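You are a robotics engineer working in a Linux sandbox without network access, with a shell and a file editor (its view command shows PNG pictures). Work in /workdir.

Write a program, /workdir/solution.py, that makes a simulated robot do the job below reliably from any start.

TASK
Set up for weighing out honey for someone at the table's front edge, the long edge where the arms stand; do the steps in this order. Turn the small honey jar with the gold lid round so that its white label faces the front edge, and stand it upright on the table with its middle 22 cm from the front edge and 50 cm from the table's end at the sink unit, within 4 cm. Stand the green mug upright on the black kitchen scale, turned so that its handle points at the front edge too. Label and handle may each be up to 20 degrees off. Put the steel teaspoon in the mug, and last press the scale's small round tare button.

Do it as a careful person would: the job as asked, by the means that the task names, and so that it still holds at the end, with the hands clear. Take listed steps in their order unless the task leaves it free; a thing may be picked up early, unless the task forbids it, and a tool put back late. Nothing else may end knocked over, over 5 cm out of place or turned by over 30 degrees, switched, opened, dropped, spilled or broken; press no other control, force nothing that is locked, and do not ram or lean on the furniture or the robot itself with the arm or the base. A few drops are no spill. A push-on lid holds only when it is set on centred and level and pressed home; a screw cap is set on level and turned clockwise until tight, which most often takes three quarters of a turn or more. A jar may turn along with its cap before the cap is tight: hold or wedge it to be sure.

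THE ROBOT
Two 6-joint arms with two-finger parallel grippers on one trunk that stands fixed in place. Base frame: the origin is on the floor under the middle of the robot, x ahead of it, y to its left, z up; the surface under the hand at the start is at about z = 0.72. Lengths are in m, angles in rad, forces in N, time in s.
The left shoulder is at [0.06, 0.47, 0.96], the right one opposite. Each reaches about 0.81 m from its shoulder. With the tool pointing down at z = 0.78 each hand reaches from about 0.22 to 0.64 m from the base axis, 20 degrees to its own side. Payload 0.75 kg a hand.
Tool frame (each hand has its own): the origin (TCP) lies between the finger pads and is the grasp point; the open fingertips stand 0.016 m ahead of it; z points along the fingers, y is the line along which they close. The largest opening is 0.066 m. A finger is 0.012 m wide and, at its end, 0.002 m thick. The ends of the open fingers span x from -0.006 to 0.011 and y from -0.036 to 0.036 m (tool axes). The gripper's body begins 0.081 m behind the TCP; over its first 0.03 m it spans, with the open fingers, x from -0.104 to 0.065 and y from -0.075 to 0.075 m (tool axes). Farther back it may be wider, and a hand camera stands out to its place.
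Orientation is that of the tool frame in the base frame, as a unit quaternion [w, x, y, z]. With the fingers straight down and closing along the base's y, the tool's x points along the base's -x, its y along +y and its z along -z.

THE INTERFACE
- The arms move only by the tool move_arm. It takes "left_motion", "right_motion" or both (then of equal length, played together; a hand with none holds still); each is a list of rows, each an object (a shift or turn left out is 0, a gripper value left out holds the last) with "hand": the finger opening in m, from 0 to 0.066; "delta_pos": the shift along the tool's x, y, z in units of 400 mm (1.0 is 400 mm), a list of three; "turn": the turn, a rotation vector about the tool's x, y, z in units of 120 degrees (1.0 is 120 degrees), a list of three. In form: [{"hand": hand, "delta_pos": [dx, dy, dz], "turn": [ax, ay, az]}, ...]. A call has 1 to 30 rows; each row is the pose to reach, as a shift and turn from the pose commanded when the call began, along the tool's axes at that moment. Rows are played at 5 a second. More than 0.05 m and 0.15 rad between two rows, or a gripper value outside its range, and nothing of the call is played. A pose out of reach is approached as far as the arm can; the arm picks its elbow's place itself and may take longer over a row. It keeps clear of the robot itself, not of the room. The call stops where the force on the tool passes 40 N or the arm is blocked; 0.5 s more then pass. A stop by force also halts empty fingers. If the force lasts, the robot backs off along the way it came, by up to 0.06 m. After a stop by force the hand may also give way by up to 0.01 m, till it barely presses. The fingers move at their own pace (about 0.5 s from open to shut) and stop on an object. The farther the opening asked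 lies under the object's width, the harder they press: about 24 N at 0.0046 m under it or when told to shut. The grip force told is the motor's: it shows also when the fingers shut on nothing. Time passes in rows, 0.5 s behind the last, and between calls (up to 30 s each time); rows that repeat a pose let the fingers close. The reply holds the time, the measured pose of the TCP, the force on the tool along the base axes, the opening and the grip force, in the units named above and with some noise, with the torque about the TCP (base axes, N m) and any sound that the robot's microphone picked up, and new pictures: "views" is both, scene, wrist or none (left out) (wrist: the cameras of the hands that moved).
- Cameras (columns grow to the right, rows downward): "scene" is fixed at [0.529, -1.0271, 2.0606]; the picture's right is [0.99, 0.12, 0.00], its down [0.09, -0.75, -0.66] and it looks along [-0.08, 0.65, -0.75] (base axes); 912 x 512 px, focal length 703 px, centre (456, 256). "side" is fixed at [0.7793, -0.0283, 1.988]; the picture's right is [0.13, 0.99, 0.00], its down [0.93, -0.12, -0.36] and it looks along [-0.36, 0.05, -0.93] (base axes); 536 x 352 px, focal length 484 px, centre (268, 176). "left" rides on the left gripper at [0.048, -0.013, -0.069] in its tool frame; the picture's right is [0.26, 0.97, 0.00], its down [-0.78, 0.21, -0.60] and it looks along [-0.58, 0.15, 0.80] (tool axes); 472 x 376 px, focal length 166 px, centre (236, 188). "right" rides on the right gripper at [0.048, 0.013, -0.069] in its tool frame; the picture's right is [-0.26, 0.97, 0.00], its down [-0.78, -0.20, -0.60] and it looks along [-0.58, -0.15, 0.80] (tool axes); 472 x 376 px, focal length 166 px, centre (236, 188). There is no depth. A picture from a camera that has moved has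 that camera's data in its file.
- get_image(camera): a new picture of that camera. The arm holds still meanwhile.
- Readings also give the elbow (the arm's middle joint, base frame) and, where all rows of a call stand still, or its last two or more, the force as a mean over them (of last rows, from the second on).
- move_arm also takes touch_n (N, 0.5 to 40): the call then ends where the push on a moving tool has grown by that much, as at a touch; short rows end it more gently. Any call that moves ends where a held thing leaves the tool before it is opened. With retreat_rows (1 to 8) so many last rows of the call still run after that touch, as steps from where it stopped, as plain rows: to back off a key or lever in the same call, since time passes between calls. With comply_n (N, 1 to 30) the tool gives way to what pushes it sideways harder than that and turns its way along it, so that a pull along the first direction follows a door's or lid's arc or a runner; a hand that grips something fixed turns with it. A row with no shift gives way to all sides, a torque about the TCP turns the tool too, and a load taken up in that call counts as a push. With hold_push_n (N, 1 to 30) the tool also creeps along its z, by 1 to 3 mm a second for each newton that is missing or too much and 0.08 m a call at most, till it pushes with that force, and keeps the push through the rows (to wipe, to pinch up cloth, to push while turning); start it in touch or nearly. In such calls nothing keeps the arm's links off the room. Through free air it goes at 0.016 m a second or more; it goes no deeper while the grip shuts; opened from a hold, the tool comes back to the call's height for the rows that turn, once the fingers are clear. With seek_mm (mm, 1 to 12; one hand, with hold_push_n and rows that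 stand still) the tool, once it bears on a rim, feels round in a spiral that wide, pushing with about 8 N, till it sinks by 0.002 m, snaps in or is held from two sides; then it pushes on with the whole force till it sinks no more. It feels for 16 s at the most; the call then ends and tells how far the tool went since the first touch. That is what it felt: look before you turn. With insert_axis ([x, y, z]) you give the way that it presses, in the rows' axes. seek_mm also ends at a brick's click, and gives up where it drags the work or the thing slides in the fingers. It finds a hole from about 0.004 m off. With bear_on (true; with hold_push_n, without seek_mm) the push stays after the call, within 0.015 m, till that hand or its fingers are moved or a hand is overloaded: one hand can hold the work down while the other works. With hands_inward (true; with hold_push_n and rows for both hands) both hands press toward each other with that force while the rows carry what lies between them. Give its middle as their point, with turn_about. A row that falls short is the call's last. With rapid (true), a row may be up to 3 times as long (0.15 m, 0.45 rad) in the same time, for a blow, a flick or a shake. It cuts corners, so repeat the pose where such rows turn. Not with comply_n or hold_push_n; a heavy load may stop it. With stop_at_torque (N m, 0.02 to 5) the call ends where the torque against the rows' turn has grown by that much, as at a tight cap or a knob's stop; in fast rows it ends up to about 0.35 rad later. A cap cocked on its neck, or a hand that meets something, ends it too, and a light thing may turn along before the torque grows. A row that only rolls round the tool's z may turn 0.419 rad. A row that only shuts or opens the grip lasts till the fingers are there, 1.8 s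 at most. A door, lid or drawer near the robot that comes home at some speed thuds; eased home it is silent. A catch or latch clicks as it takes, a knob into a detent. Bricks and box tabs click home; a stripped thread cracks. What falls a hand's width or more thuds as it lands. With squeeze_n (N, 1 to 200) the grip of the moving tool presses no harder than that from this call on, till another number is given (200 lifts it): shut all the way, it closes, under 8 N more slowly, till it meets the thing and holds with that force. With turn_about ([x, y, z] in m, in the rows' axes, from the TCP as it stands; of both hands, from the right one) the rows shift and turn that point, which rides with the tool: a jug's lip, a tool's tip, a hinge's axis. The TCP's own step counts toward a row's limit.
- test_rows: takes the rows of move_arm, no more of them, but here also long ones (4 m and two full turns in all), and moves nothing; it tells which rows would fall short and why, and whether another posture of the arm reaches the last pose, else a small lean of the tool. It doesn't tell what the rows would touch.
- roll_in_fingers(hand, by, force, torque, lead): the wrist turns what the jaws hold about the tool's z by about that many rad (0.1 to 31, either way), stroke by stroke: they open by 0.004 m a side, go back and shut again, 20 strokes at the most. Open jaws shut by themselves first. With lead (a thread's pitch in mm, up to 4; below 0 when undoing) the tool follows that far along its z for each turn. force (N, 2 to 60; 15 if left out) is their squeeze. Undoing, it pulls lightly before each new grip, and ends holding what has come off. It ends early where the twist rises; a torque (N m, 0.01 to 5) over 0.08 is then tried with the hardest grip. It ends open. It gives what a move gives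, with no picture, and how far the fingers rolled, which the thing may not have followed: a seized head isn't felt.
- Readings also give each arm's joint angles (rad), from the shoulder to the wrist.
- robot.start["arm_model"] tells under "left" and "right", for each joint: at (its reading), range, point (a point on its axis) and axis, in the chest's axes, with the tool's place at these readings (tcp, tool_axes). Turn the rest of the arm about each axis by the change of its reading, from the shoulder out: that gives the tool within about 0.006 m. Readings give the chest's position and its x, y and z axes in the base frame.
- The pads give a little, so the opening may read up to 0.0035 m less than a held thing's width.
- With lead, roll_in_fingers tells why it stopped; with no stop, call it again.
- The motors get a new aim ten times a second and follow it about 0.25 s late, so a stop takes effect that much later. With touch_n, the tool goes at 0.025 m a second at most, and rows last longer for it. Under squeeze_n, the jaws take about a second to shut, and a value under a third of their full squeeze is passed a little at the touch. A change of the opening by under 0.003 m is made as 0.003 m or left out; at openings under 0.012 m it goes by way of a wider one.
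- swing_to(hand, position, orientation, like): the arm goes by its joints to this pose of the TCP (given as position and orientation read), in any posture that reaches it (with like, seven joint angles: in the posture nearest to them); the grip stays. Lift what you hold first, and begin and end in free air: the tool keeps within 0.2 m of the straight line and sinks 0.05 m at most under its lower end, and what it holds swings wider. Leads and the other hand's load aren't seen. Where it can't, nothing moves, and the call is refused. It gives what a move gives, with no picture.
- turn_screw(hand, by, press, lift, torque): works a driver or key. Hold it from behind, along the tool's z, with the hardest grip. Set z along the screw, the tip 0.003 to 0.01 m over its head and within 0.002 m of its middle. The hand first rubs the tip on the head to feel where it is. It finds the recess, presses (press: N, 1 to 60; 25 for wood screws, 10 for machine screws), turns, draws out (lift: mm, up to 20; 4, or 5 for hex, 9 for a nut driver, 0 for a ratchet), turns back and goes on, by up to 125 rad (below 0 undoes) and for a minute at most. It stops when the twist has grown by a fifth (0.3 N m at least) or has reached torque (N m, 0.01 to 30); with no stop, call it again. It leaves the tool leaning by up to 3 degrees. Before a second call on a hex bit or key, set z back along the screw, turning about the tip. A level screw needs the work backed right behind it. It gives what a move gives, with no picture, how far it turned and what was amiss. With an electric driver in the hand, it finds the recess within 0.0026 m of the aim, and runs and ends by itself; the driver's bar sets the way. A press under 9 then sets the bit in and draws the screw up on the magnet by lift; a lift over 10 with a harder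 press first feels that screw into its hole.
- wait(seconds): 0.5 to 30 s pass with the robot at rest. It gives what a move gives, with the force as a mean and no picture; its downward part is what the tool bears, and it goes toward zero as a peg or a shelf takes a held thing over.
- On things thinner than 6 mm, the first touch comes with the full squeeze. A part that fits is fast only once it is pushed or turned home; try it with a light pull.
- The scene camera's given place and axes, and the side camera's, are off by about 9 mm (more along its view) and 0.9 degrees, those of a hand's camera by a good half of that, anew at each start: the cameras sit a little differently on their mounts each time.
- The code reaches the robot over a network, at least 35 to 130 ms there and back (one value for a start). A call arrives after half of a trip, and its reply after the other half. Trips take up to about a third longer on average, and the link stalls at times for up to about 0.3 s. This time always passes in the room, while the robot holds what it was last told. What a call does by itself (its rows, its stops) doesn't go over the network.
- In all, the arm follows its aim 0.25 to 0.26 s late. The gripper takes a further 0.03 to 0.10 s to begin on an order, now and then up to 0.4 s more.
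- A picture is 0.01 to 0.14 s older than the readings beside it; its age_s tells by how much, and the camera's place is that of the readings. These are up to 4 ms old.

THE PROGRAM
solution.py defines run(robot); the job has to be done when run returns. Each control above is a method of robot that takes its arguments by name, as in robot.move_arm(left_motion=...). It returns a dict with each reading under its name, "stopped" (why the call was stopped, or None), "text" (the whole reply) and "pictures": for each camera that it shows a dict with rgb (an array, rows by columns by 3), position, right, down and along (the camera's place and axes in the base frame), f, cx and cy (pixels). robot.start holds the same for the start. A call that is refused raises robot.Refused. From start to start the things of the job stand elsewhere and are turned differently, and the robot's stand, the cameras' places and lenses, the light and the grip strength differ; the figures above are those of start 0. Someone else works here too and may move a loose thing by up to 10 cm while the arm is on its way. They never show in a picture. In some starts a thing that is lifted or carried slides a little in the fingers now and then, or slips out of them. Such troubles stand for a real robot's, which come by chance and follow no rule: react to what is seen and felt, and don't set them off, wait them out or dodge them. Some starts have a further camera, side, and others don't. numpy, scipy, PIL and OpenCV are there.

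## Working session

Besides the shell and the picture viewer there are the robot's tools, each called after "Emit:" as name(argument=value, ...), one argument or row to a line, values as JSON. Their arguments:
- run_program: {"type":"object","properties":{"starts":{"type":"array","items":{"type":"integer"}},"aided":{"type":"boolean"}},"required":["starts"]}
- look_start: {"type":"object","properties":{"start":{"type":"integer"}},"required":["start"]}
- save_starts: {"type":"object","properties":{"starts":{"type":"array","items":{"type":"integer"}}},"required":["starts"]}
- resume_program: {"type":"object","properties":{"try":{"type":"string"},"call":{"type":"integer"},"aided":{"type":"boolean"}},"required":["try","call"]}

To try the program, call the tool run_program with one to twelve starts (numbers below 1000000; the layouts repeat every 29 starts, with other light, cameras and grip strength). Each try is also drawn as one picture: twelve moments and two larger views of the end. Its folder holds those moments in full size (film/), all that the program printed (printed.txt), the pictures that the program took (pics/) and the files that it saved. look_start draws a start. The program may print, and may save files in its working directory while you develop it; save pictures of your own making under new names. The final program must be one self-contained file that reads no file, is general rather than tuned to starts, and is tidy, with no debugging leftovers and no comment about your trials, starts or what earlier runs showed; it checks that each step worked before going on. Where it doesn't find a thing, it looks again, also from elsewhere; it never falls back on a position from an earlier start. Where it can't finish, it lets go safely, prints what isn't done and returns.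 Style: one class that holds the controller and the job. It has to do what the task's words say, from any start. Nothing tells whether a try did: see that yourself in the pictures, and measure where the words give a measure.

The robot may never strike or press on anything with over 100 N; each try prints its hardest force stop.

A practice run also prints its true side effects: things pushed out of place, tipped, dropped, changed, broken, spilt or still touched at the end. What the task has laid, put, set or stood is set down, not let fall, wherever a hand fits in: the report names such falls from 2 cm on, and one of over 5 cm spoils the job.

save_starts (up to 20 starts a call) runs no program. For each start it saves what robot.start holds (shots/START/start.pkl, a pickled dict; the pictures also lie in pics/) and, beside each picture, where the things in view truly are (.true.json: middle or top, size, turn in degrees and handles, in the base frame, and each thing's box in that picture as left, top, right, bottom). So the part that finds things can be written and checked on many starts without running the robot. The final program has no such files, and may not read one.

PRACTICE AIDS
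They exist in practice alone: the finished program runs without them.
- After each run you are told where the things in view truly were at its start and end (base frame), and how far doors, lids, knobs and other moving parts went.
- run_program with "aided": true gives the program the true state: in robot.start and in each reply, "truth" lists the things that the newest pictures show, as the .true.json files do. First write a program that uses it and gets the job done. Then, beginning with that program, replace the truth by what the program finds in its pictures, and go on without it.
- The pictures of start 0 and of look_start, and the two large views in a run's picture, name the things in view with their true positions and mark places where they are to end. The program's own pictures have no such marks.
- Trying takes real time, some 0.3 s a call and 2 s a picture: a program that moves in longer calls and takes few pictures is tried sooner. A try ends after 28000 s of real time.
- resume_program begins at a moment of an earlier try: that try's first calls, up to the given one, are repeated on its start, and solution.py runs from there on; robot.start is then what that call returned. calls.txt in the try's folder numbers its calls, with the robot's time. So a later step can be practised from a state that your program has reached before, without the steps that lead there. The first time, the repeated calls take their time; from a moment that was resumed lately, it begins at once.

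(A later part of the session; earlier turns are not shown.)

```bash
cd /workdir && cat src/a_head.py src/b_geometry.py src/c_views.py
```

```text
"""Set up for weighing out honey: jar, mug on the scale, spoon in the mug, tare.

Lengths are in m and angles in rad, in the base frame. The arms' readings are degrees off, so
the program first calibrates both arms and all cameras on the grain of the table. Each thing
is then moved in a loop of look, plan, grip, set down and look again.
"""
from contextlib import suppress
from itertools import combinations, cycle, product
from types import SimpleNamespace as Record

import cv2
import numpy as np
from scipy.ndimage import map_coordinates
from scipy.optimize import least_squares
from scipy.spatial.transform import Rotation

TABLE = 0.72
HANDS = ("left", "right")
X, Y, UP = LIGHT, BLUE, GREEN = np.eye(3)
DEG = np.pi / 180

# The things, each in its own axes: z up from its foot, x toward the label, the handle or the spoon's tip.
JAR_RADIUS, JAR_HEIGHT, LABEL_HALF = 0.035, 0.099, 98 * DEG
MUG_RADIUS, MUG_HEIGHT, MUG_FLOOR = 0.039, 0.095, 0.01
MUG_HANDLE = np.array([[48, 0, 81], [56, 0, 80], [64, 0, 74], [69, 0, 64], [69, 0, 52], [64, 0, 40], [56, 0, 30]]) / 1000
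SPOON_HANDLE = np.array([[x, 0, z] for x, z in zip(np.linspace(-0.113, -0.033, 9),
                                                   np.array([2, 2, 2.5, 4, 6, 8, 10, 12, 13]) / 1000)])
KETTLE_HANDLE = np.array([[105, 0, 195], [118, 0, 188], [130, 0, 175], [142, 0, 140], [140, 0, 100]]) / 1000
KETTLE_SWITCH = np.array([0.106, 0, 0.219])
SPOON_TIP, SPOON_GRIP, SPOON_NECK, SPOON_BALANCE = np.array([0.022, 0, 0.009]), -0.086, -0.042, -0.048
SPOON_UNDERSIDE = np.vstack([SPOON_HANDLE - 0.002 * UP, [[-0.02, 0, 0.007], [-0.01, 0, 0.002], [0, 0, 0], [0.01, 0, 0.002], SPOON_TIP]])
SCALE_HALF, SCALE_TOP = np.array([0.11, 0.085, 0]), 0.018
PAN, BUTTON = np.array([0.018, 0, SCALE_TOP]), np.array([-0.086, -0.055, 0.021])
DISPLAY, DISPLAY_HALF = np.array([-0.0865, 0, 0.0185]), np.array([0.0124, 0.0306, 0])

# The gripper in tool axes. For a finger, y counts outward from its pad.
OPEN = 0.066
TIP = np.array([0.004, 0.0, 0.0165])
FINGER_EDGE = np.array([[0.0142, 0.0162, -0.0135], [0.009, 0.0002, 0.0165],
                        [-0.0014, 0.0002, 0.0165], [-0.0156, 0.0041, -0.0235]])
FINGER_HULL = np.vstack([FINGER_EDGE, [[0.018, 0.034, -0.035], [0.02, 0.04, -0.06], [0.02, 0.005, -0.06],
                                       [-0.031, 0.006, -0.066], [-0.045, 0.008, -0.1], [-0.045, 0.045, -0.1]]])
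# Slices of a finger (z, least and greatest x and y), and balls (x, y, z, radius) that cover the gripper's body.
FINGER_SLICES = [(0.0165, -0.002, 0.009, 0, 0.002), (0.001, -0.007, 0.012, 0.002, 0.01), (-0.014, -0.012, 0.014, 0.003, 0.017),
                 (-0.035, -0.02, 0.018, 0.005, 0.034), (-0.06, -0.03, 0.02, 0.005, 0.04)]
BODY = np.array([(x, y, -0.093, 0.016) for x in (-0.018, 0.018) for y in (-0.06, -0.02, 0.02, 0.06)]
                + [(x, y, z, 0.012) for x in (-0.094, -0.06) for y in (-0.012, 0.012) for z in (-0.087, -0.11)]
                + [(0.053, y, z, 0.014) for y in (-0.02, 0.02) for z in (-0.072, -0.1)]
                + [(0, 0, z, 0.04) for z in (-0.135, -0.17, -0.21)])

# How far each joint trails its command, going backward and forward: close in, per m of reach, and per kg m of load.
LAG = np.array([[-4, -5, -12, -4, -7, -5], [4, 2, 6, 4, 1, 5]]) / 1000
LAG_BY_REACH = np.array([[0, -80, 0, 0, 0, 0], [0, -18, 0, 0, 0, 0]]) / 1000
LAG_BY_LOAD = np.array([[0, -103, -80, 0, 0, 0], [0, -39, -25, 0, 0, 0]]) / 1000
MOST_EFFORT = 1.34  # kg m that the shoulder can raise, with the arm's own weight

# Where the left hand looks from at first (x, y, z, yaw, tilt); the right one mirrors it.
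SURVEY = [(0.33, 0.33, 1.04, -0.1, 0.0), (0.46, 0.30, 1.02, -1.3, 0.1), (0.44, 0.17, 1.0, -2.3, -0.1),
          (0.50, 0.11, 0.99, -1.0, 0.35), (0.32, 0.05, 1.0, -0.4, 0.0), (0.43, 0.16, 0.98, 0.8, -0.15),
          (0.43, 0.22, 0.98, 0.1, -0.3)]

# For each thing: its mass, the opening to reach for it, the least and greatest width in the grip, and how far the hand stands back.
HANDLING = {"jar": Record(mass=0.5, opening=OPEN, widths=(0.05, 0.064), back=0.045),
            "mug": Record(mass=0.3, opening=0.04, widths=(0.002, 0.012), back=0.06),
            "spoon": Record(mass=0.02, opening=0.024, widths=(0.002, 0.014), back=0.08)}
LIFT = 0.02
INSERT = 0.11
STEPS = {"jar": "turn the jar and stand it in its place", "mug": "stand the mug on the scale",
         "spoon": "put the spoon in the mug", "tare": "press the tare button"}
FIXED, LOOSE = ("table", "kettle", "kettle base"), ("scale", "jar", "mug", "spoon")
JAR_GOAL = np.array([0.22, 0.5, 0])
CONVINCING = {"table": 0.25, "scale": 0.45, "panel": 0.4, "kettle": 0.25, "kettle base": 0.2, "jar": 0.25, "mug": 0.17,
              "spoon": 0.4, "spoon in mug": 0.37}


# ---------------------------------------------------------------- geometry and kinematics

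def wrap(angle):
    return (angle + np.pi) % (2 * np.pi) - np.pi


def heading(angle):
    """Level unit vectors in the given directions."""
    return np.stack([np.cos(angle), np.sin(angle), np.zeros(np.shape(angle))], -1)


def bearing(vector):
    return np.arctan2(vector[..., 1], vector[..., 0])


def length(vector):
    return np.linalg.norm(vector, axis=-1)


def about(axis, angle):
    """Rotation matrices about the x (0), y (1) or z (2) axis."""
    i, j = (axis + 1) % 3, (axis + 2) % 3
    turn = np.zeros(np.shape(angle) + (3, 3))
    turn[..., axis, axis] = 1
    turn[..., i, i] = turn[..., j, j] = np.cos(angle)
    turn[..., j, i] = np.sin(angle)
    turn[..., i, j] = -np.sin(angle)
    return turn


def pose(axes=np.eye(3), origin=np.zeros(3)):
    result = np.zeros(np.broadcast_shapes(np.shape(axes)[:-2], np.shape(origin)[:-1]) + (4, 4))
    result[..., :3, :3], result[..., :3, 3], result[..., 3, 3] = axes, origin, 1
    return result


def nudge(numbers):
    """The pose made of a rotation vector and a shift."""
    return pose(Rotation.from_rotvec(numbers[:3]).as_matrix(), numbers[3:6])


def shifted(frame, by):
    return pose(frame[..., :3, :3], frame[..., :3, 3] + by)


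def carry(frame, points):
    """Points given in a frame (or in each of many), in the base frame."""
    return np.asarray(points) @ np.swapaxes(frame[..., :3, :3], -1, -2) + frame[..., None, :3, 3]


def rotation_vector(frame):
    return Rotation.from_matrix(frame[..., :3, :3]).as_rotvec()


def tool_pose(tips, yaw, tilt):
    """Fingertips at `tips`, closing level; the hand camera looks toward yaw, and they lean that way by tilt."""
    axes = about(2, yaw) @ about(1, np.pi - tilt)
    return pose(axes, tips - axes @ TIP)


def make_arm(start, side):
    model = start["arm_model"][side]
    shoulder, elbow, wrist = np.array(model["point"])[[1, 3, 5]]
    upper, limits = elbow - shoulder, np.array(model["range"])[[0, 1, 3, 4, 5, 6]]
    limits[2, 0], limits[4, 0] = 0.5, 0.15  # clear of the stretched elbow and the straight wrist
    return Record(side=side, sign=1 if side == "left" else -1, shoulder=shoulder + start["chest position"],
                  links=(length(upper), length(wrist - elbow), length(model["tcp"] - wrist)), limits=limits,
                  rise=np.arcsin(upper[2] / length(upper)) + model["at"][1],
                  error=np.zeros(15), fingers=np.zeros(3), trim=np.zeros((2, 6)), load=0.0, opening=OPEN, command=None, adrift=True)


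def forward(arm, joints):
    """Tool poses at these joint angles, with the elbow's and the wrist's places."""
    q = np.moveaxis(joints, -1, 0)
    upper = about(2, q[0]) @ about(1, q[1] - arm.rise)
    fore = about(2, q[0]) @ about(1, q[1] + q[2] - np.pi / 2)
    axes = fore @ about(0, q[3]) @ about(1, q[4]) @ about(0, q[5]) @ about(1, np.pi / 2)
    elbow = arm.shoulder + arm.links[0] * upper[..., 0]
    wrist = elbow + arm.links[1] * fore[..., 0]
    return pose(axes, wrist + arm.links[2] * axes[..., 2]), elbow, wrist


def inverse(arm, tool):
    """Joint angles for tool poses. Out of reach the elbow comes out straight, beyond its limit."""
    upper, fore, hand = arm.links
    wrist = tool[..., :3, 3] - hand * tool[..., :3, 2] - arm.shoulder
    out, span, yaw = length(wrist[..., :2]), length(wrist), bearing(wrist)
    rise = np.arctan2(wrist[..., 2], out) + np.arccos(
        np.clip((upper ** 2 + span ** 2 - fore ** 2) / (2 * upper * span), -1, 1))
    slope = np.arctan2(wrist[..., 2] - upper * np.sin(rise), out - upper * np.cos(rise))
    rest = about(1, slope) @ about(2, -yaw) @ tool[..., :3, :3] @ about(1, -np.pi / 2)
    return np.stack([yaw, arm.rise - rise, np.pi / 2 - slope - arm.rise + rise,
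                     np.arctan2(rest[..., 1, 0], -rest[..., 2, 0]), np.arccos(np.clip(rest[..., 0, 0], -1, 1)),
                     np.arctan2(rest[..., 0, 1], rest[..., 0, 2])], -1)


def true_pose(arm, joints):
    """Where the tool truly is at these readings, after the calibration."""
    return shifted(forward(arm, joints + arm.error[:6])[0], arm.error[6:9]) @ pose(origin=arm.fingers)


def joints_for(arm, tool):
    """The readings at which the tool truly has these poses."""
    return inverse(arm, shifted(tool @ pose(origin=-arm.fingers), -arm.error[6:9])) - arm.error[:6]


def slack(arm, joints):
    """How far the nearest joint is from its limit."""
    return np.minimum(joints - arm.limits[:, 0], arm.limits[:, 1] - joints).min(-1)


def friction(arm, joints, lead):
    """The command's lead over the joints that moves them backward (-1) or forward (1), or leaves them at rest (0)."""
    tool, elbow, wrist = forward(arm, joints)
    levers = np.zeros(6)
    levers[1:3] = length((tool[:3, 3] - [arm.shoulder, elbow])[:, :2])
    backward, onward = LAG + arm.trim + length((wrist - arm.shoulder)[:2]) * LAG_BY_REACH + arm.load * levers * LAG_BY_LOAD
    return (onward + backward) / 2 + lead * (onward - backward) / 2


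def can_lift(arm, path, mass):
    """Whether the shoulder is strong enough wherever it has to rise, at the start of a path and along it."""
    tool, _, wrist = forward(arm, path)
    effort = 1.5 * length((wrist - arm.shoulder)[:, :2]) + (0.6 + mass) * length((tool[:, :3, 3] - arm.shoulder)[:, :2])
    return effort[np.diff(path[:, 1], prepend=np.inf) < 0].max() < MOST_EFFORT


def on_fingers(points, opening):
    """Points of one finger, on both fingers."""
    return [(points + [0, opening / 2, 0]) * [1, side, 1] for side in (-1, 1)]


def eased(count):
    """Shares of the way from 0 to 1 that start and end gently."""
    share = np.linspace(0, 1, count + 1)[1:]
    return share - 0.6 * np.sin(2 * np.pi * share) / (2 * np.pi)


# ---------------------------------------------------------------- pictures

def blur(image, sigma):
    return cv2.GaussianBlur(image, (0, 0), sigma)


def project(view, points, camera=None):
    """Pixels (column, row) of points; far outside the picture for points behind the camera."""
    camera = view.pose if camera is None else camera
    seen = (points - camera[:3, 3]) @ camera[:3, :3]
    return np.where(seen[..., 2:] > 1e-3, view.centre + view.f * seen[..., :2] / np.maximum(seen[..., 2:], 1e-3), -1e4)


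def sample(image, pixels):
    """Values of a picture between its pixels; 0 outside."""
    if image.ndim == 3:
        return np.stack([sample(image[..., k], pixels) for k in range(image.shape[2])], -1)
    return map_coordinates(image, [pixels[..., 1], pixels[..., 0]], order=1, mode="constant")


def level_grid(corner, shape, step, height):
    rows, columns = np.mgrid[:shape[0], :shape[1]]
    return np.stack([corner[0] + rows * step, corner[1] + columns * step, np.full(shape, height)], -1)


def remap(image, pixels):
    return cv2.remap(image, np.clip(pixels, -1e4, 1e4).astype(np.float32), None, cv2.INTER_LINEAR)


def camera_pose(view, error):
    """A camera's true pose. For a hand, error holds joint offsets, a shift of the arm and one of the mount."""
    if view.arm is None:
        return view.mount @ nudge(error)
    return shifted(forward(view.arm, view.joints + error[:6])[0], error[6:9]) @ view.mount @ nudge(error[9:])


def lens(view):
    """A hand camera's pose in the axes of the fingers."""
    return pose(origin=-view.arm.fingers) @ view.mount @ nudge(view.arm.error[9:])


def covered(view, points, camera=None):
    """1 in the pixels that the hull of these points covers, and 0 elsewhere."""
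    mask, pixels = np.zeros(view.rgb.shape[:2], np.uint8), project(view, points, camera)
    if np.abs(pixels).max() < 9000:
        cv2.fillConvexPoly(mask, cv2.convexHull(np.int32(pixels.round())), 1)
    return mask


def clear_of_fingers(view):
    clear = np.ones(view.rgb.shape[:2], np.uint8)
    for hull in on_fingers(FINGER_HULL, view.opening) if view.arm else []:
        clear &= 1 - covered(view, hull, lens(view))
    return cv2.erode(clear, np.ones((5, 5), np.uint8), borderValue=0).astype(np.float32)


def with_layer(view, index, layer):
    layers = view.layers.copy()
    layers[..., index] = layer
    return Record(**{**vars(view), "layers": layers})


def without(view, hull):
    """The view with everything blanked out that lies before or behind these points' hull."""
    return with_layer(view, 3, view.layers[..., 3] * (1 - covered(view, hull)))


def wood_colour(views):
    """The table's colour in one camera: the commonest one among the yellowish points of its top."""
    points = level_grid((0.25, -0.25), (50, 70), 0.01, TABLE).reshape(-1, 3)
    colours = np.vstack([sample(view.rgb, project(view, points))[sample(view.clear, project(view, points)) > 0.5]
                         for view in views])
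    yellow = colours[:, :2].min(1) - colours[:, 2]
    return np.median(colours[yellow > 0.5 * np.percentile(yellow, 90)], 0)


def add_colours(view, wood):
    """Colour measures that are 0 on the wood, whatever the camera's cast: light, blue and green."""
    colour = np.log((blur(view.rgb, 0.6) / wood + 0.06) / 1.06)
    view.light = colour.mean(2)
    view.blue = colour[..., 2] - colour[..., :2].mean(2)
    view.green = colour[..., 1] - colour[..., 0]
    view.wood = np.float32((np.abs(blur(view.blue, 1) + 0.05) < 0.25) & (np.abs(blur(view.green, 1)) < 0.12)
                           & (view.light > -1.0))
    view.layers = np.dstack([view.light, view.blue, view.green, view.clear])


def strongest_edges(image, pixels, normals, reach):
    """Along each normal, the place where the picture rises most steeply, and by how much."""
    steps = np.arange(-reach - 1, reach + 1.01, 0.2)
    profile = sample(image, pixels[:, None] + steps[:, None] * normals[:, None])
    rise = profile[:, 10:] - profile[:, :-10]
    return pixels + steps[5:-5][rise.argmax(1)][:, None] * normals, rise.max(1)


# ---------------------------------------------------------------- calibration

def find_fingers(views):
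    """Points on the fingers' outline, where one hand's pictures show them, and the outline's normals."""
    view = views[0]
    image = blur(np.percentile([each.rgb.mean(2) for each in views], 85, axis=0).astype(np.float32), 0.7)
    points, along = [], []
    for side, edge in zip((1, -1), on_fingers(FINGER_EDGE, view.opening)):
        for a, b, shares in zip(edge, edge[1:], (np.linspace(0, 0.9, 12), np.linspace(0.25, 0.75, 5),
                                                 np.linspace(0.1, 1, 14))):
            points += [a + share * (b - a) for share in shares]
            along += [side * (b - a)] * len(shares)
    points, camera = np.array(points), lens(view)
    tangents = project(view, points + 0.01 * np.array(along), camera) - project(view, points, camera)
    normals = tangents[:, ::-1] * [1, -1] / length(tangents)[:, None]
    shifts = np.array(list(product(np.linspace(-0.012, 0.012, 17), np.linspace(-0.012, 0.012, 17),
                                   np.linspace(-0.022, 0.022, 23)))) @ camera[:3, :3].T
    pixels = project(view, points + shifts[:, None], camera)
    contrast = np.minimum(sample(image, pixels + 2 * normals) - sample(image, pixels - 2 * normals), 60)
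    edges, rise = strongest_edges(image, pixels[contrast.sum(1).argmax()], normals, 4)
    return points[rise > 15], edges[rise > 15], normals[rise > 15]


def finger_misfit(view, outline, error, shift=0.0):
    points, edges, normals = outline
    return ((project(view, points + shift, view.mount @ nudge(error[9:])) - edges) * normals).sum(1)


def table_texture(view, step, only_wood):
    """The table top as this view shows it from above, without slow changes of light, and where that is valid."""
    grid = level_grid((0.15, -0.6), (int(0.85 / step), int(1.25 / step)), step, TABLE)
    pixels, offset = project(view, grid), grid - view.pose[:3, 3]
    usable = view.clear * cv2.erode(view.wood, np.ones((3, 3), np.uint8)) if only_wood else view.clear
    valid = np.float32((remap(usable, pixels) > 0.95) & (length(offset) ** 2 / -offset[..., 2] / view.f < 0.012))
    image = remap(view.light if only_wood else view.light - view.blue, pixels) * valid
    fine, coarse = (blur(image, sigma) / (blur(valid, sigma) + 1e-6) for sigma in (1.1, 4))
    limit = 0.06 if only_wood else 0.15
    return Record(grid=grid, valid=valid, image=np.clip(fine - coarse, -limit, limit) * valid)


def match_textures(first, second, step, search, half=14):
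    """Patches of one texture found in the other: both places on the table, and a 2 x 2 weight."""
    shared = cv2.blur(first.valid * second.valid, (2 * half + 1,) * 2) > 0.85
    wide, matches = half + search, []
    for i, j in product(*(range(wide, size - wide, 18 if step < 0.002 else 9) for size in shared.shape)):
        if not shared[i, j]:
            continue
        score = cv2.matchTemplate(second.image[i - wide:i + wide + 1, j - wide:j + wide + 1],
                                  first.image[i - half:i + half + 1, j - half:j + half + 1], cv2.TM_CCORR_NORMED)
        peak = np.array(np.unravel_index(score.argmax(), score.shape))
        if score.max() < 0.55 or peak.min() == 0 or peak.max() == 2 * search:
            continue
        c = score[peak[0] - 1:peak[0] + 2, peak[1] - 1:peak[1] + 2]
        cross = (c[2, 0] + c[0, 2] - c[0, 0] - c[2, 2]) / 4
        curve = np.array([[2 * c[1, 1] - c[0, 1] - c[2, 1], cross], [cross, 2 * c[1, 1] - c[1, 0] - c[1, 2]]])
        sharpness, directions = np.linalg.eigh(curve)
        if sharpness[0] < 0.003:
            continue
        rest = np.linalg.solve(curve, [(c[2, 1] - c[0, 1]) / 2, (c[1, 2] - c[1, 0]) / 2])
        if np.abs(rest).max() < 1:
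            weight = (directions * np.sqrt(sharpness / (1.02 - c[1, 1]))).T * 2 / step
            matches.append((first.grid[i, j], first.grid[i, j] + step * np.append(peak - search + rest, 0), weight))
    return matches


def on_table(cameras, rays):
    """Where rays, given in their cameras' axes, meet the table top."""
    rays = np.einsum("nij,nj->ni", cameras[:, :3, :3], rays)
    return cameras[:, :2, 3] + rays[:, :2] * ((TABLE - cameras[:, 2, 3]) / rays[:, 2])[:, None]


def adjust_cameras(views, errors, outlines, step, search, only_wood):
    """Change the cameras' errors till the views agree about the table. Gives each camera's count of good matches."""
    textures = [table_texture(view, step, only_wood) for view in views]
    pairs, rays, weights = [], [], []
    for pair in combinations(range(len(views)), 2):
        for *places, weight in match_textures(textures[pair[0]], textures[pair[1]], step, search):
            pairs.append(pair)
            rays.append([(place - views[k].pose[:3, 3]) @ views[k].pose[:3, :3] for k, place in zip(pair, places)])
            weights.append(weight)
    if not pairs:
        return dict.fromkeys(errors, 0)
    pairs, rays, weights = np.array(pairs), np.array(rays), np.array(weights)
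    mount = [0.6 * DEG] * 3 + [0.004, 0.004, 0.009]
    spread = np.concatenate([[0.3 * DEG] * 3 + [3 * DEG] * 3 + [0.007] * 3 + mount if name in HANDS
                             else 1.7 * np.array(mount) for name in errors])
    cuts = np.cumsum([len(error) for error in errors.values()])[:-1]
    sample_view = {view.name: view for view in views}

    def misfit(numbers):
        trial = dict(zip(errors, np.split(numbers * spread, cuts)))
        cameras = np.array([camera_pose(view, trial[view.name]) for view in views])
        apart = on_table(cameras[pairs[:, 0]], rays[:, 0]) - on_table(cameras[pairs[:, 1]], rays[:, 1])
        fingers = [finger_misfit(sample_view[name], outline, trial[name]) for name, outline in outlines.items()]
        return np.concatenate([np.einsum("nij,nj->ni", weights, apart).ravel(), *fingers])

    numbers = np.concatenate(list(errors.values())) / spread
    for tolerance in np.geomspace(search, 1, 8):
        rest = misfit(numbers)
        slopes = np.array([misfit(numbers + 1e-4 * unit) - rest for unit in np.eye(len(numbers))]) / 1e-4
        trust = 0.1 / (1 + (rest / tolerance) ** 2) ** 2
        trust[2 * len(pairs):] *= 10
        numbers -= np.linalg.solve((slopes * trust) @ slopes.T + np.eye(len(numbers)), (slopes * trust) @ rest + numbers)
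    for error, new in zip(errors.values(), np.split(numbers * spread, cuts)):
        error[:] = new
    good = pairs[length(misfit(numbers)[:2 * len(pairs)].reshape(-1, 2)) < 1]
    return {name: sum(views[k].name == name for k in good.ravel()) for name in errors}
```

```bash
cd /workdir && cat src/d_find.py src/e_plan.py
```

```text
# ---------------------------------------------------------------- finding things
# A shape is a table of probes. Each says: in this colour measure, this point of the thing stands out
# against these two others, for a camera on the side of this normal. `gap` sets how far apart they lie.
# Each function gives the probes that hold however the thing is turned, and then all of them.

def probes(points, first, second, normals, measure):
    return np.stack(np.broadcast_arrays(points, first, second, normals, measure), -2).reshape(-1, 5, 3)


def edge(points, across, normals, measure):
    return probes(points - across, points + across, points + 1.5 * across, normals, measure)


def ridge(points, across, normals, measure):
    return probes(points, points + across, points - across, normals, measure)


def circle(count):
    return heading(np.linspace(0, 2 * np.pi, count, endpoint=False))


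def cylinder(radius, height):
    return np.vstack([radius * circle(16) + z * UP for z in (0, height)])


def outline(points, out, low, high, gap, measure):
    """The silhouette of an upright prism: its far upper and its near lower edge."""
    return np.vstack([edge(points + high * UP, gap * out, -out, measure),
                      edge(points + low * UP, gap * (out - UP), out, measure)])


def table_shape(gap):
    """From the corner of the front edge and the end at the sink unit."""
    along = np.linspace(0.02, 0.6, 12)[:, None]
    return (probes(0.02 * (X + Y), 0.02 * (Y - X), 0.02 * (X - Y), UP, -2 * BLUE),
            np.vstack([edge(1.4 * along * Y, -gap * X, UP, -3 * BLUE), edge(along * X, -gap * Y, UP, -3 * BLUE)]))


def panel_shape(gap):
    """The scale's display and button, from the scale's middle."""
    sides = np.array([[x, y, 0] for x in (-1, 1) for y in (-0.8, 0, 0.8)] + [[x, y, 0] for x in (-0.5, 0.5) for y in (-1, 1)])
    button = edge(BUTTON + 0.003 * circle(4), (0.003 + gap) * circle(4), UP, 2 * LIGHT)
    return button, np.vstack([button, edge(DISPLAY + sides * DISPLAY_HALF, gap * np.trunc(sides), UP, 2 * LIGHT)])


def scale_shape(gap):
    sides = np.array([point for share in (-0.7, 0, 0.7) for sign in (-1, 1) for point in ([sign, share, 0], [share, sign, 0])])
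    return (probes(0.065 * circle(12), 0.145 * circle(12), 0.15 * circle(12), UP, BLUE - LIGHT),
            np.vstack([outline(sides * SCALE_HALF, np.trunc(sides), 0.006, SCALE_TOP, gap, BLUE - LIGHT), panel_shape(gap)[1]]))


def kettle_shape(gap):
    out = circle(16)
    body = np.vstack([edge(0.062 * out + 0.2 * UP, (0.01 + gap) * out, UP, BLUE - LIGHT),
                      edge(0.08 * out + 0.003 * UP, gap * (out - UP), out, BLUE - LIGHT)])
    return body, np.vstack([body, ridge(KETTLE_HANDLE, (0.025 + gap) * Y, UP, BLUE - LIGHT),
                            ridge(KETTLE_SWITCH, (0.008 + gap) * out[:8:2], UP, -3 * GREEN)])


def kettle_base_shape(gap):
    return outline(0.085 * circle(16), circle(16), 0.004, 0.018, gap, BLUE - LIGHT), None


def jar_shape(gap):
    out = circle(32)
    return np.vstack([outline(0.029 * out, out, 0.086, 0.0965, gap, GREEN - 2 * BLUE),
                      probes(0.033 * out + 0.071 * UP, 0.097 * UP, 0.04 * out, out, -3 * GREEN)[::2]]), None


def mug_shape(gap):
    out = circle(24)
    rim, far = 0.036 * out + MUG_HEIGHT * UP, (0.002 + 1.3 * gap) * out
    return np.vstack([probes(rim, rim + far, rim + 1.5 * far, UP, LIGHT + 2 * BLUE - GREEN),
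                      ridge(rim, far, UP, 2 * LIGHT),
                      probes(MUG_RADIUS * out + 0.06 * UP, rim, -rim * [1, 1, -1], out, 3 * GREEN)]), None


def spoon_shape(gap):
    """From the middle of the bowl, with the handle toward -x."""
    out = circle(10)
    bowl = 0.01 * UP
    return (ridge(bowl, 0.027 * circle(8)[:4], UP, 2 * BLUE),
            np.vstack([ridge(SPOON_HANDLE, (0.005 + gap) * Y, UP, 3 * BLUE), edge(SPOON_HANDLE[0] - 0.005 * X, -2 * gap * X, UP, 3 * BLUE),
                       edge(bowl + out * [0.021, 0.0135, 0], 1.5 * gap * out, UP, 3 * BLUE)[out[:, 0] > -0.9]]))


# The shape of each thing, and the step of the search for it.
SHAPES = {"table": (table_shape, 0.012), "scale": (scale_shape, 0.012), "panel": (panel_shape, 0.004),
          "kettle": (kettle_shape, 0.012), "kettle base": (kettle_base_shape, 0.012),
          "jar": (jar_shape, 0.007), "mug": (mug_shape, 0.004), "spoon": (spoon_shape, 0.005)}


def likeness(views, shape, frames):
    """How well the views show the shape at each pose (at most 1), and how much of it they could see."""
    points = np.float32(np.insert(shape[:, :3].reshape(-1, 3), 3, 1, axis=1))
    normals, measures = np.float32(shape[:, 3]), np.float32(shape[:, 4])
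    total, seen = np.zeros((2, len(frames)))
    for view in views:
        lens_matrix = np.array([[view.f, 0, view.centre[0]], [0, view.f, view.centre[1]], [0, 0, 1]])
        eye = np.float32(np.einsum("ni,nij->nj", view.pose[:3, 3] - frames[:, :3, 3], frames[:, :3, :3]))
        matrices = np.float32(lens_matrix @ np.linalg.inv(view.pose)[:3] @ frames)
        for part in np.array_split(np.arange(len(frames)), len(frames) // 1000 + 1):
            u, v, depth = np.moveaxis(matrices[part], 1, 0) @ points.T
            depth = np.maximum(depth, 1e-4)
            values = cv2.remap(view.layers, u / depth, v / depth, cv2.INTER_LINEAR).reshape(len(part), -1, 3, 4)
            level = sum(values[..., k] * measures[:, k, None] for k in range(3))
            distance = length(eye[part])[:, None]
            facing = (eye[part] @ normals.T - (normals * points[::3, :3]).sum(1)) / distance
            weight = (values[..., 0, 3] * values[..., 1, 3] * values[..., 2, 3] * np.clip(4 * facing, 0, 1)
                      * np.minimum(view.f / distance / 600, 1) ** 2)
            total[part] += (weight * np.tanh(level[..., 0] - np.maximum(level[..., 1], level[..., 2]))).mean(1)
            seen[part] += weight.mean(1)
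    return total / (seen + 0.05 * max(len(views), 1) ** 0.5), seen


def standing(places):
    """Upright poses from rows of x, y, z and yaw."""
    return pose(about(2, places[..., 3]), places[..., :3])


def spread(*ranges):
    """All combinations of the values, as rows."""
    return np.stack(np.meshgrid(*ranges, indexing="ij"), -1).reshape(-1, len(ranges))


def resting(name, places, scale):
    """A thing's poses at these places: on the table or the scale, and the spoon also aslant over the scale's edge."""
    feet, slopes = (SPOON_UNDERSIDE, np.linspace(-0.4, 0.4, 41)) if name == "spoon" else (np.zeros((1, 3)), np.zeros(1))
    floors = np.full((len(places), len(feet)), TABLE)
    if name in HANDLING and scale is not None:
        floors += SCALE_TOP * (distance_to(SOLIDS["scale"], scale, carry(standing(places), feet) * (1 - UP)) < 0)
    heights = np.transpose([(floors - feet @ [slope, 0, 1]).max(1) for slope in slopes])
    lowest = (heights + SPOON_BALANCE * slopes).argmin(1)
    return pose(about(2, places[:, 3]) @ about(1, -np.arctan(slopes[lowest])),
                np.column_stack([places[:, :2], heights[np.arange(len(places)), lowest]]))


def showing_steel(view, scale):
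    """On wood the blue measure shows steel. This view has lightness in its stead on the black scale, but for its display."""
    corners = spread([-1, 1], [-1, 1], [0, 1])
    body = covered(view, carry(standing(scale), corners * (SCALE_HALF + [0.004, 0.004, SCALE_TOP])))
    display = covered(view, carry(standing(scale), DISPLAY + corners * (DISPLAY_HALF + 0.003 * (X + Y))))
    lighter = cv2.morphologyEx(view.layers[..., 0], cv2.MORPH_TOPHAT, np.ones((31, 31), np.uint8))
    return with_layer(view, 1, np.where(body, 0.7 * lighter * (1 - display) - 0.1, view.layers[..., 1]))


def locate(views, name, near, span, scale):
    """Search the views for a thing within span of a place."""
    make_shape, gap = SHAPES[name]
    core, whole = make_shape(gap)
    size = length(whole[:, 0, :2]).max() if whole is not None else np.inf
    places = spread(*(middle + np.arange(-half, half + gap, gap) for middle, half in zip(near, span)), [TABLE], [0])
    places = places[np.argsort(-likeness(views, core, resting(name, places, scale))[0])[:150]]
    if whole is not None:
        turns = spread([0], [0], [0], np.arange(-np.pi, np.pi, 1.3 * gap / size))
        places = (places[:, None] + turns).reshape(-1, 4)
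        scores, seen = np.reshape(likeness(views, whole, resting(name, places, scale)), (2, -1, len(turns)))
        places = places[np.argsort(-scores * seen / (seen.max(1, keepdims=True) + 1e-6), axis=None)]
    place, five = places[0], np.linspace(-1, 1, 5)
    for gap in np.geomspace(gap, 0.0012, 4).tolist() + [0.0012]:
        core, whole = make_shape(gap)
        places = place + spread(five, five, [0], five / size if whole is not None else [0]) * gap * 0.7
        place = places[likeness(views, core if whole is None else whole, resting(name, places, scale))[0].argmax()]
    core, whole = make_shape(0.004)
    frames = resting(name, place[None], scale)
    scores, seen = likeness(views, core if whole is None else whole, frames)
    place[2] = frames[0, 2, 3]
    doubt = 0.0
    if name in ("jar", "mug"):
        place[3], doubt = (label_direction if name == "jar" else handle_direction)(views, place)
    return Record(place=place, score=scores[0], seen=seen[0], doubt=doubt)


def best_direction(out, fit, margin):
    """The middle of the directions that fit about best, and how far they stray from it."""
    good = bearing(out[fit > fit.max() - margin])
    middle = bearing(heading(good).sum(0))
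    return middle, np.abs(wrap(good - middle)).max()


def shows_spoon_in(views, mug, scale):
    """Whether a spoon lies light on the mug's dark floor and stands out over its rim."""
    yaw, forth, aside = spread(bearing(circle(120)), [-0.02, -0.008, 0.004], [-0.012, 0, 0.012]).T
    tips = forth[:, None] * heading(yaw) + aside[:, None] * heading(yaw + np.pi / 2) + MUG_FLOOR * UP
    along = 0.0335 * heading(yaw) + MUG_HEIGHT * UP - tips
    frames = pose(about(2, bearing(along)) @ about(1, -np.arcsin(along[:, 2] / length(along))), mug[:3] + tips)
    neck = ridge(np.linspace(0.02 * X, 0.05 * X, 6), np.linspace(0.016 * Y, 0.007 * Y, 6), X + UP / 2, 3 * LIGHT)
    handle = ridge(np.linspace(0.104 * X, 0.128 * X, 6), 0.009 * Y, X + UP / 2, 3 * (BLUE - GREEN))
    views = [showing_steel(view, scale) for view in views]
    return (likeness(views, neck, frames)[0] + likeness(views, handle, frames)[0]).max() / 2 > CONVINCING["spoon in mug"]


def shows_zero(view, scale):
    """Whether the scale's display has figures in its middle only, as with "0 g"; None if it is hidden."""
    cells = spread(np.linspace(-0.6, 0.6, 9), np.linspace(-0.8, 0.8, 33), [0]).reshape(9, 33, 3)
    layers = remap(view.layers, project(view, carry(standing(scale), DISPLAY + DISPLAY_HALF * cells)))
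    ink = np.percentile(layers[..., 0], 85) - layers[..., 0].min(0)
    return None if layers[..., 3].min() < 0.9 else max(ink[:4].max(), ink[-4:].max()) < 0.5 * ink.max()


def label_direction(views, place):
    """Where the middle of the jar's label faces, and the doubt about it."""
    out = circle(120)
    wall = place[:3] + JAR_RADIUS * out + np.linspace(0.02, 0.055, 8)[:, None, None] * UP
    white, seen = np.zeros((2, len(out)))
    for view in views:
        eye = view.pose[:3, 3] - wall
        values = remap(view.layers, project(view, wall))
        weight = (values[..., 3] * np.clip(3 * (eye * out).sum(-1) / length(eye) - 0.7, 0, 1)
                  * np.minimum(view.f / length(eye) / 600, 1) ** 2)
        white += (weight * np.tanh(4 * (values[..., :3] @ (BLUE + GREEN + 0.3 * LIGHT) + 0.1))).mean(0)
        seen += weight.mean(0)
    return best_direction(out, np.where(out @ out.T > np.cos(LABEL_HALF), 1, -1) @ (white / (seen + 0.1)), 2)


def handle_direction(views, place):
    """Where the mug's handle points, judged beside the mug's body only, and the doubt about it."""
    body, out = place[:3] + cylinder(MUG_RADIUS, MUG_HEIGHT), circle(180)
    handles = carry(pose(about(2, bearing(out)), place[:3]), MUG_HANDLE)
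    green, seen = np.zeros((2, len(out)))
    for view in views:
        values = remap(without(view, body).layers, project(view, handles))
        weight = values[..., 3] * min(view.f / length(view.pose[:3, 3] - place[:3]) / 600, 1) ** 2
        green += (weight * np.tanh(8 * (values[..., :3] @ GREEN - 0.25))).mean(1)
        seen += weight.mean(1)
    return best_direction(out, green / (seen + 0.05), 0.35)


# ---------------------------------------------------------------- room to move, and ways to grip

def prism(middle, top, half=(0, 0), radius=0.0, wall=None):
    """An upright block with rounded corners, or with a wall only, in its thing's axes."""
    return Record(middle=np.array(middle), top=top, half=np.array(half), radius=radius, wall=wall)


SOLIDS = {"table": [prism((0, 0), 0, (3, 3))],
          "sink unit": [prism((0.5, -0.51), 0.185, (0.365, 0.5))],
          "robot": [prism((0, 0), 0.84, (0.18, 0.6))],
          "kettle": [prism((0, 0), 0.22, radius=0.09), prism((0.11, 0), 0.225, (0.025, 0.025), 0.022)],
          "kettle base": [prism((0, 0), 0.025, radius=0.088)],
          "scale": [prism((0, 0), SCALE_TOP, SCALE_HALF[:2] - 0.02, 0.02)],
          "jar": [prism((0, 0), JAR_HEIGHT, radius=JAR_RADIUS)],
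          "mug": [prism((0, 0), MUG_HEIGHT, radius=0.0365, wall=0.003), prism((0.058, 0), 0.092, (0.012, 0), 0.008)],
          "spoon": [prism((0, 0), 0.014, (0.007, 0), 0.014), prism((-0.065, 0), 0.014, (0.047, 0), 0.005)],
          "spoon in mug": [prism((0, 0), 0.145, radius=0.06)]}


def body_points(name):
    """Points on the outside of a thing that is carried."""
    if name == "spoon":
        return np.vstack([SPOON_HANDLE, circle(6) * [0.021, 0.0135, 0], SPOON_TIP])
    if name == "jar":
        return cylinder(JAR_RADIUS, JAR_HEIGHT)
    return np.vstack([cylinder(MUG_RADIUS, MUG_HEIGHT), MUG_HANDLE + 0.007 * Y, MUG_HANDLE - 0.007 * Y])


def distance_to(solids, place, points):
    """From points to a thing's solids; below 0 inside."""
    local = (points - place[:3]) @ about(2, place[3])
    distances = []
    for solid in solids:
        beyond = np.abs(local[..., :2] - solid.middle) - solid.half
        aside = length(np.maximum(beyond, 0)) + np.minimum(beyond.max(-1), 0) - solid.radius
        aside = aside if solid.wall is None else np.abs(aside) - solid.wall
        above = local[..., 2] - solid.top
        distances.append(np.hypot(np.maximum(aside, 0), np.maximum(above, 0)) + np.minimum(np.maximum(aside, above), 0))
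    return np.min(distances, 0)


def room(places, arm, joints, opening, touching=(), load=None):
    """The least distance from the arm and its load to the things. The fingers may touch the things named."""
    tool = true_pose(arm, joints)
    _, elbow, wrist = forward(arm, joints)
    corners = np.array([(x, y, z) for z, *box in FINGER_SLICES for x in box[:2] for y in box[2:]])
    fingers = carry(tool, np.vstack(on_fingers(corners, opening)))
    forearm = wrist[..., None, :] + np.linspace(0.2, 1, 5)[:, None] * (elbow - wrist)[..., None, :]
    balls, radii = np.concatenate([carry(tool, BODY[:, :3]), forearm], -2), np.append(BODY[:, 3], [0.04] * 5)
    least = np.full(joints.shape[:-1], np.inf)
    for name, place in places.items():
        if load and name == load.name:
            continue
        least = np.minimum(least, (distance_to(SOLIDS[name], place, balls) - radii).min(-1))
        if name not in touching:
            least = np.minimum(least, distance_to(SOLIDS[name], place, fingers).min(-1))
        if load and (name, load.name) != ("table", "jar"):
            held = carry(tool @ np.linalg.inv(load.grip), body_points(load.name))
            least = np.minimum(least, distance_to(SOLIDS[name], place, held).min(-1))
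    return least


def ahead(distance):
    """A step along the fingers."""
    return pose(origin=distance * UP)


def grips(name):
    """Tool poses in a thing's axes (across the lid, astride the mug's wall, on the spoon's handle) and their costs."""
    yaws = np.arange(-180, 180, 15) * DEG
    if name == "jar":
        yaw, tilt = spread(yaws, np.array([-12, 0, 12, 24, 35, 45, 55]) * DEG).T
        return tool_pose(0.091 * UP, yaw, tilt) @ ahead(0.006), 0.5 * np.abs(tilt - 12 * DEG)
    if name == "mug":
        wall, side, tilt = spread(yaws[np.abs(yaws) > 50 * DEG], [-np.pi / 2, np.pi / 2], np.array([-12, 0, 12, 24]) * DEG).T
        return tool_pose(0.0365 * heading(wall) + 0.083 * UP, wall + side, tilt) @ ahead(0.013), 0.8 * np.abs(tilt)
    along, yaw, tilt, roll = spread([SPOON_GRIP, SPOON_NECK], [np.pi, 0], np.array([-28, -15, 0, 15, 28]) * DEG,
                                    np.array([0, -20, 20, -35, 35]) * DEG).T
    axes = about(0, roll) @ tool_pose(np.zeros(3), yaw, tilt)[:, :3, :3]
    tips = np.outer(along, X) + np.outer(0.0052 * np.abs(np.sin(tilt)) + 0.011 * np.abs(np.sin(roll)), UP)
    toward_bowl = tilt * np.cos(yaw)
    return (pose(axes, tips - axes @ TIP), 0.3 * (28 * DEG - toward_bowl) + 0.25 * (yaw == 0)
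            + np.where(along == SPOON_GRIP, 3, 0.6) * np.abs(roll))


def spoon_in_mug(mug):
    """Poses of the spoon with its tip on the mug's floor, leaning in any direction, and their costs."""
    yaw, lean = spread(np.arange(-180, 180, 15) * DEG, np.array([18, 8, -12]) * DEG).T
    axes = about(2, yaw) @ about(1, np.pi / 2 - lean)
    tips = mug[:3] + 0.045 * np.tan(lean)[:, None] * heading(yaw) + MUG_FLOOR * UP
    return pose(axes, tips - axes @ SPOON_TIP), 0.5 * np.abs(lean - 18 * DEG)


def bent(arm, joints, shoulder, elbow=0.0):
    """The joints with shoulder and elbow bent down by these angles, and the tool turned as before."""
    tool, _, wrist = forward(arm, joints)
    return inverse(arm, shifted(tool, forward(arm, joints + [0, shoulder, elbow, 0, 0, 0])[2] - wrist))


def in_stairs(arm, path):
    """The path after its first point, with shoulder and elbow taking turns where the arm is stretched.

    If they slid against each other there, their friction would read as a collision.
    """
    corners = []
    for before, after in zip(path, path[1:]):
        step = (after - before)[1:3]
        if step.min() < -0.001 and step.max() > 0.001 and after[2] < 0.87 + 0.5 * arm.load:
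            parts = int(-(step * [0.57, 0.3]).min() / 0.012) + 1
            rise = np.minimum(step / parts, 0) - 0.003
            for low, high in zip(np.linspace(before, after, parts + 1), np.linspace(before, after, parts + 1)[1:]):
                corners += [bent(arm, low, *rise)] * 2 + [high] * 2
        else:
            corners.append(after)
    return np.array(corners)


def joint_path(corners, pace=0.085):
    """Straight from corner to corner in the joints."""
    legs = [a + eased(int(length((b - a) * [2.5, 2.5, 1.5, 1, 1, 1]) / pace) + 2)[:, None] * (b - a)
            for a, b in zip(corners, corners[1:]) if length(b - a) > 1e-3]
    return np.vstack(legs + [corners[-1]])


def straight(start, end, step=0.012):
    """Tool poses on the straight way between two."""
    turn = rotation_vector(np.linalg.inv(start) @ end)
    share = eased(int(max(length(end[:3, 3] - start[:3, 3]) / step, length(turn) / 0.06)) + 1)[:, None]
    return pose(start[:3, :3] @ Rotation.from_rotvec(share * turn).as_matrix(),
                start[:3, 3] + share * (end[:3, 3] - start[:3, 3]))


def upright_way(start, end, bulge):
    """Poses of a thing that is carried from one place to another in a curve, and turned on the way."""
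    share = eased(int(max((length((end - start)[:3]) + abs(bulge)) / 0.016, abs(end[3] - start[3]) / 0.085)) + 2)[:, None]
    aside = bulge * np.append(heading(bearing(end - start) + np.pi / 2), 0)
    return standing(start + share * (end - start) + np.sin(np.pi * share) * aside)


def playable(arm, path, least=0.0):
    return slack(arm, path).min() > least and np.abs(np.diff(path, axis=0)).max(initial=0) < 0.3
```

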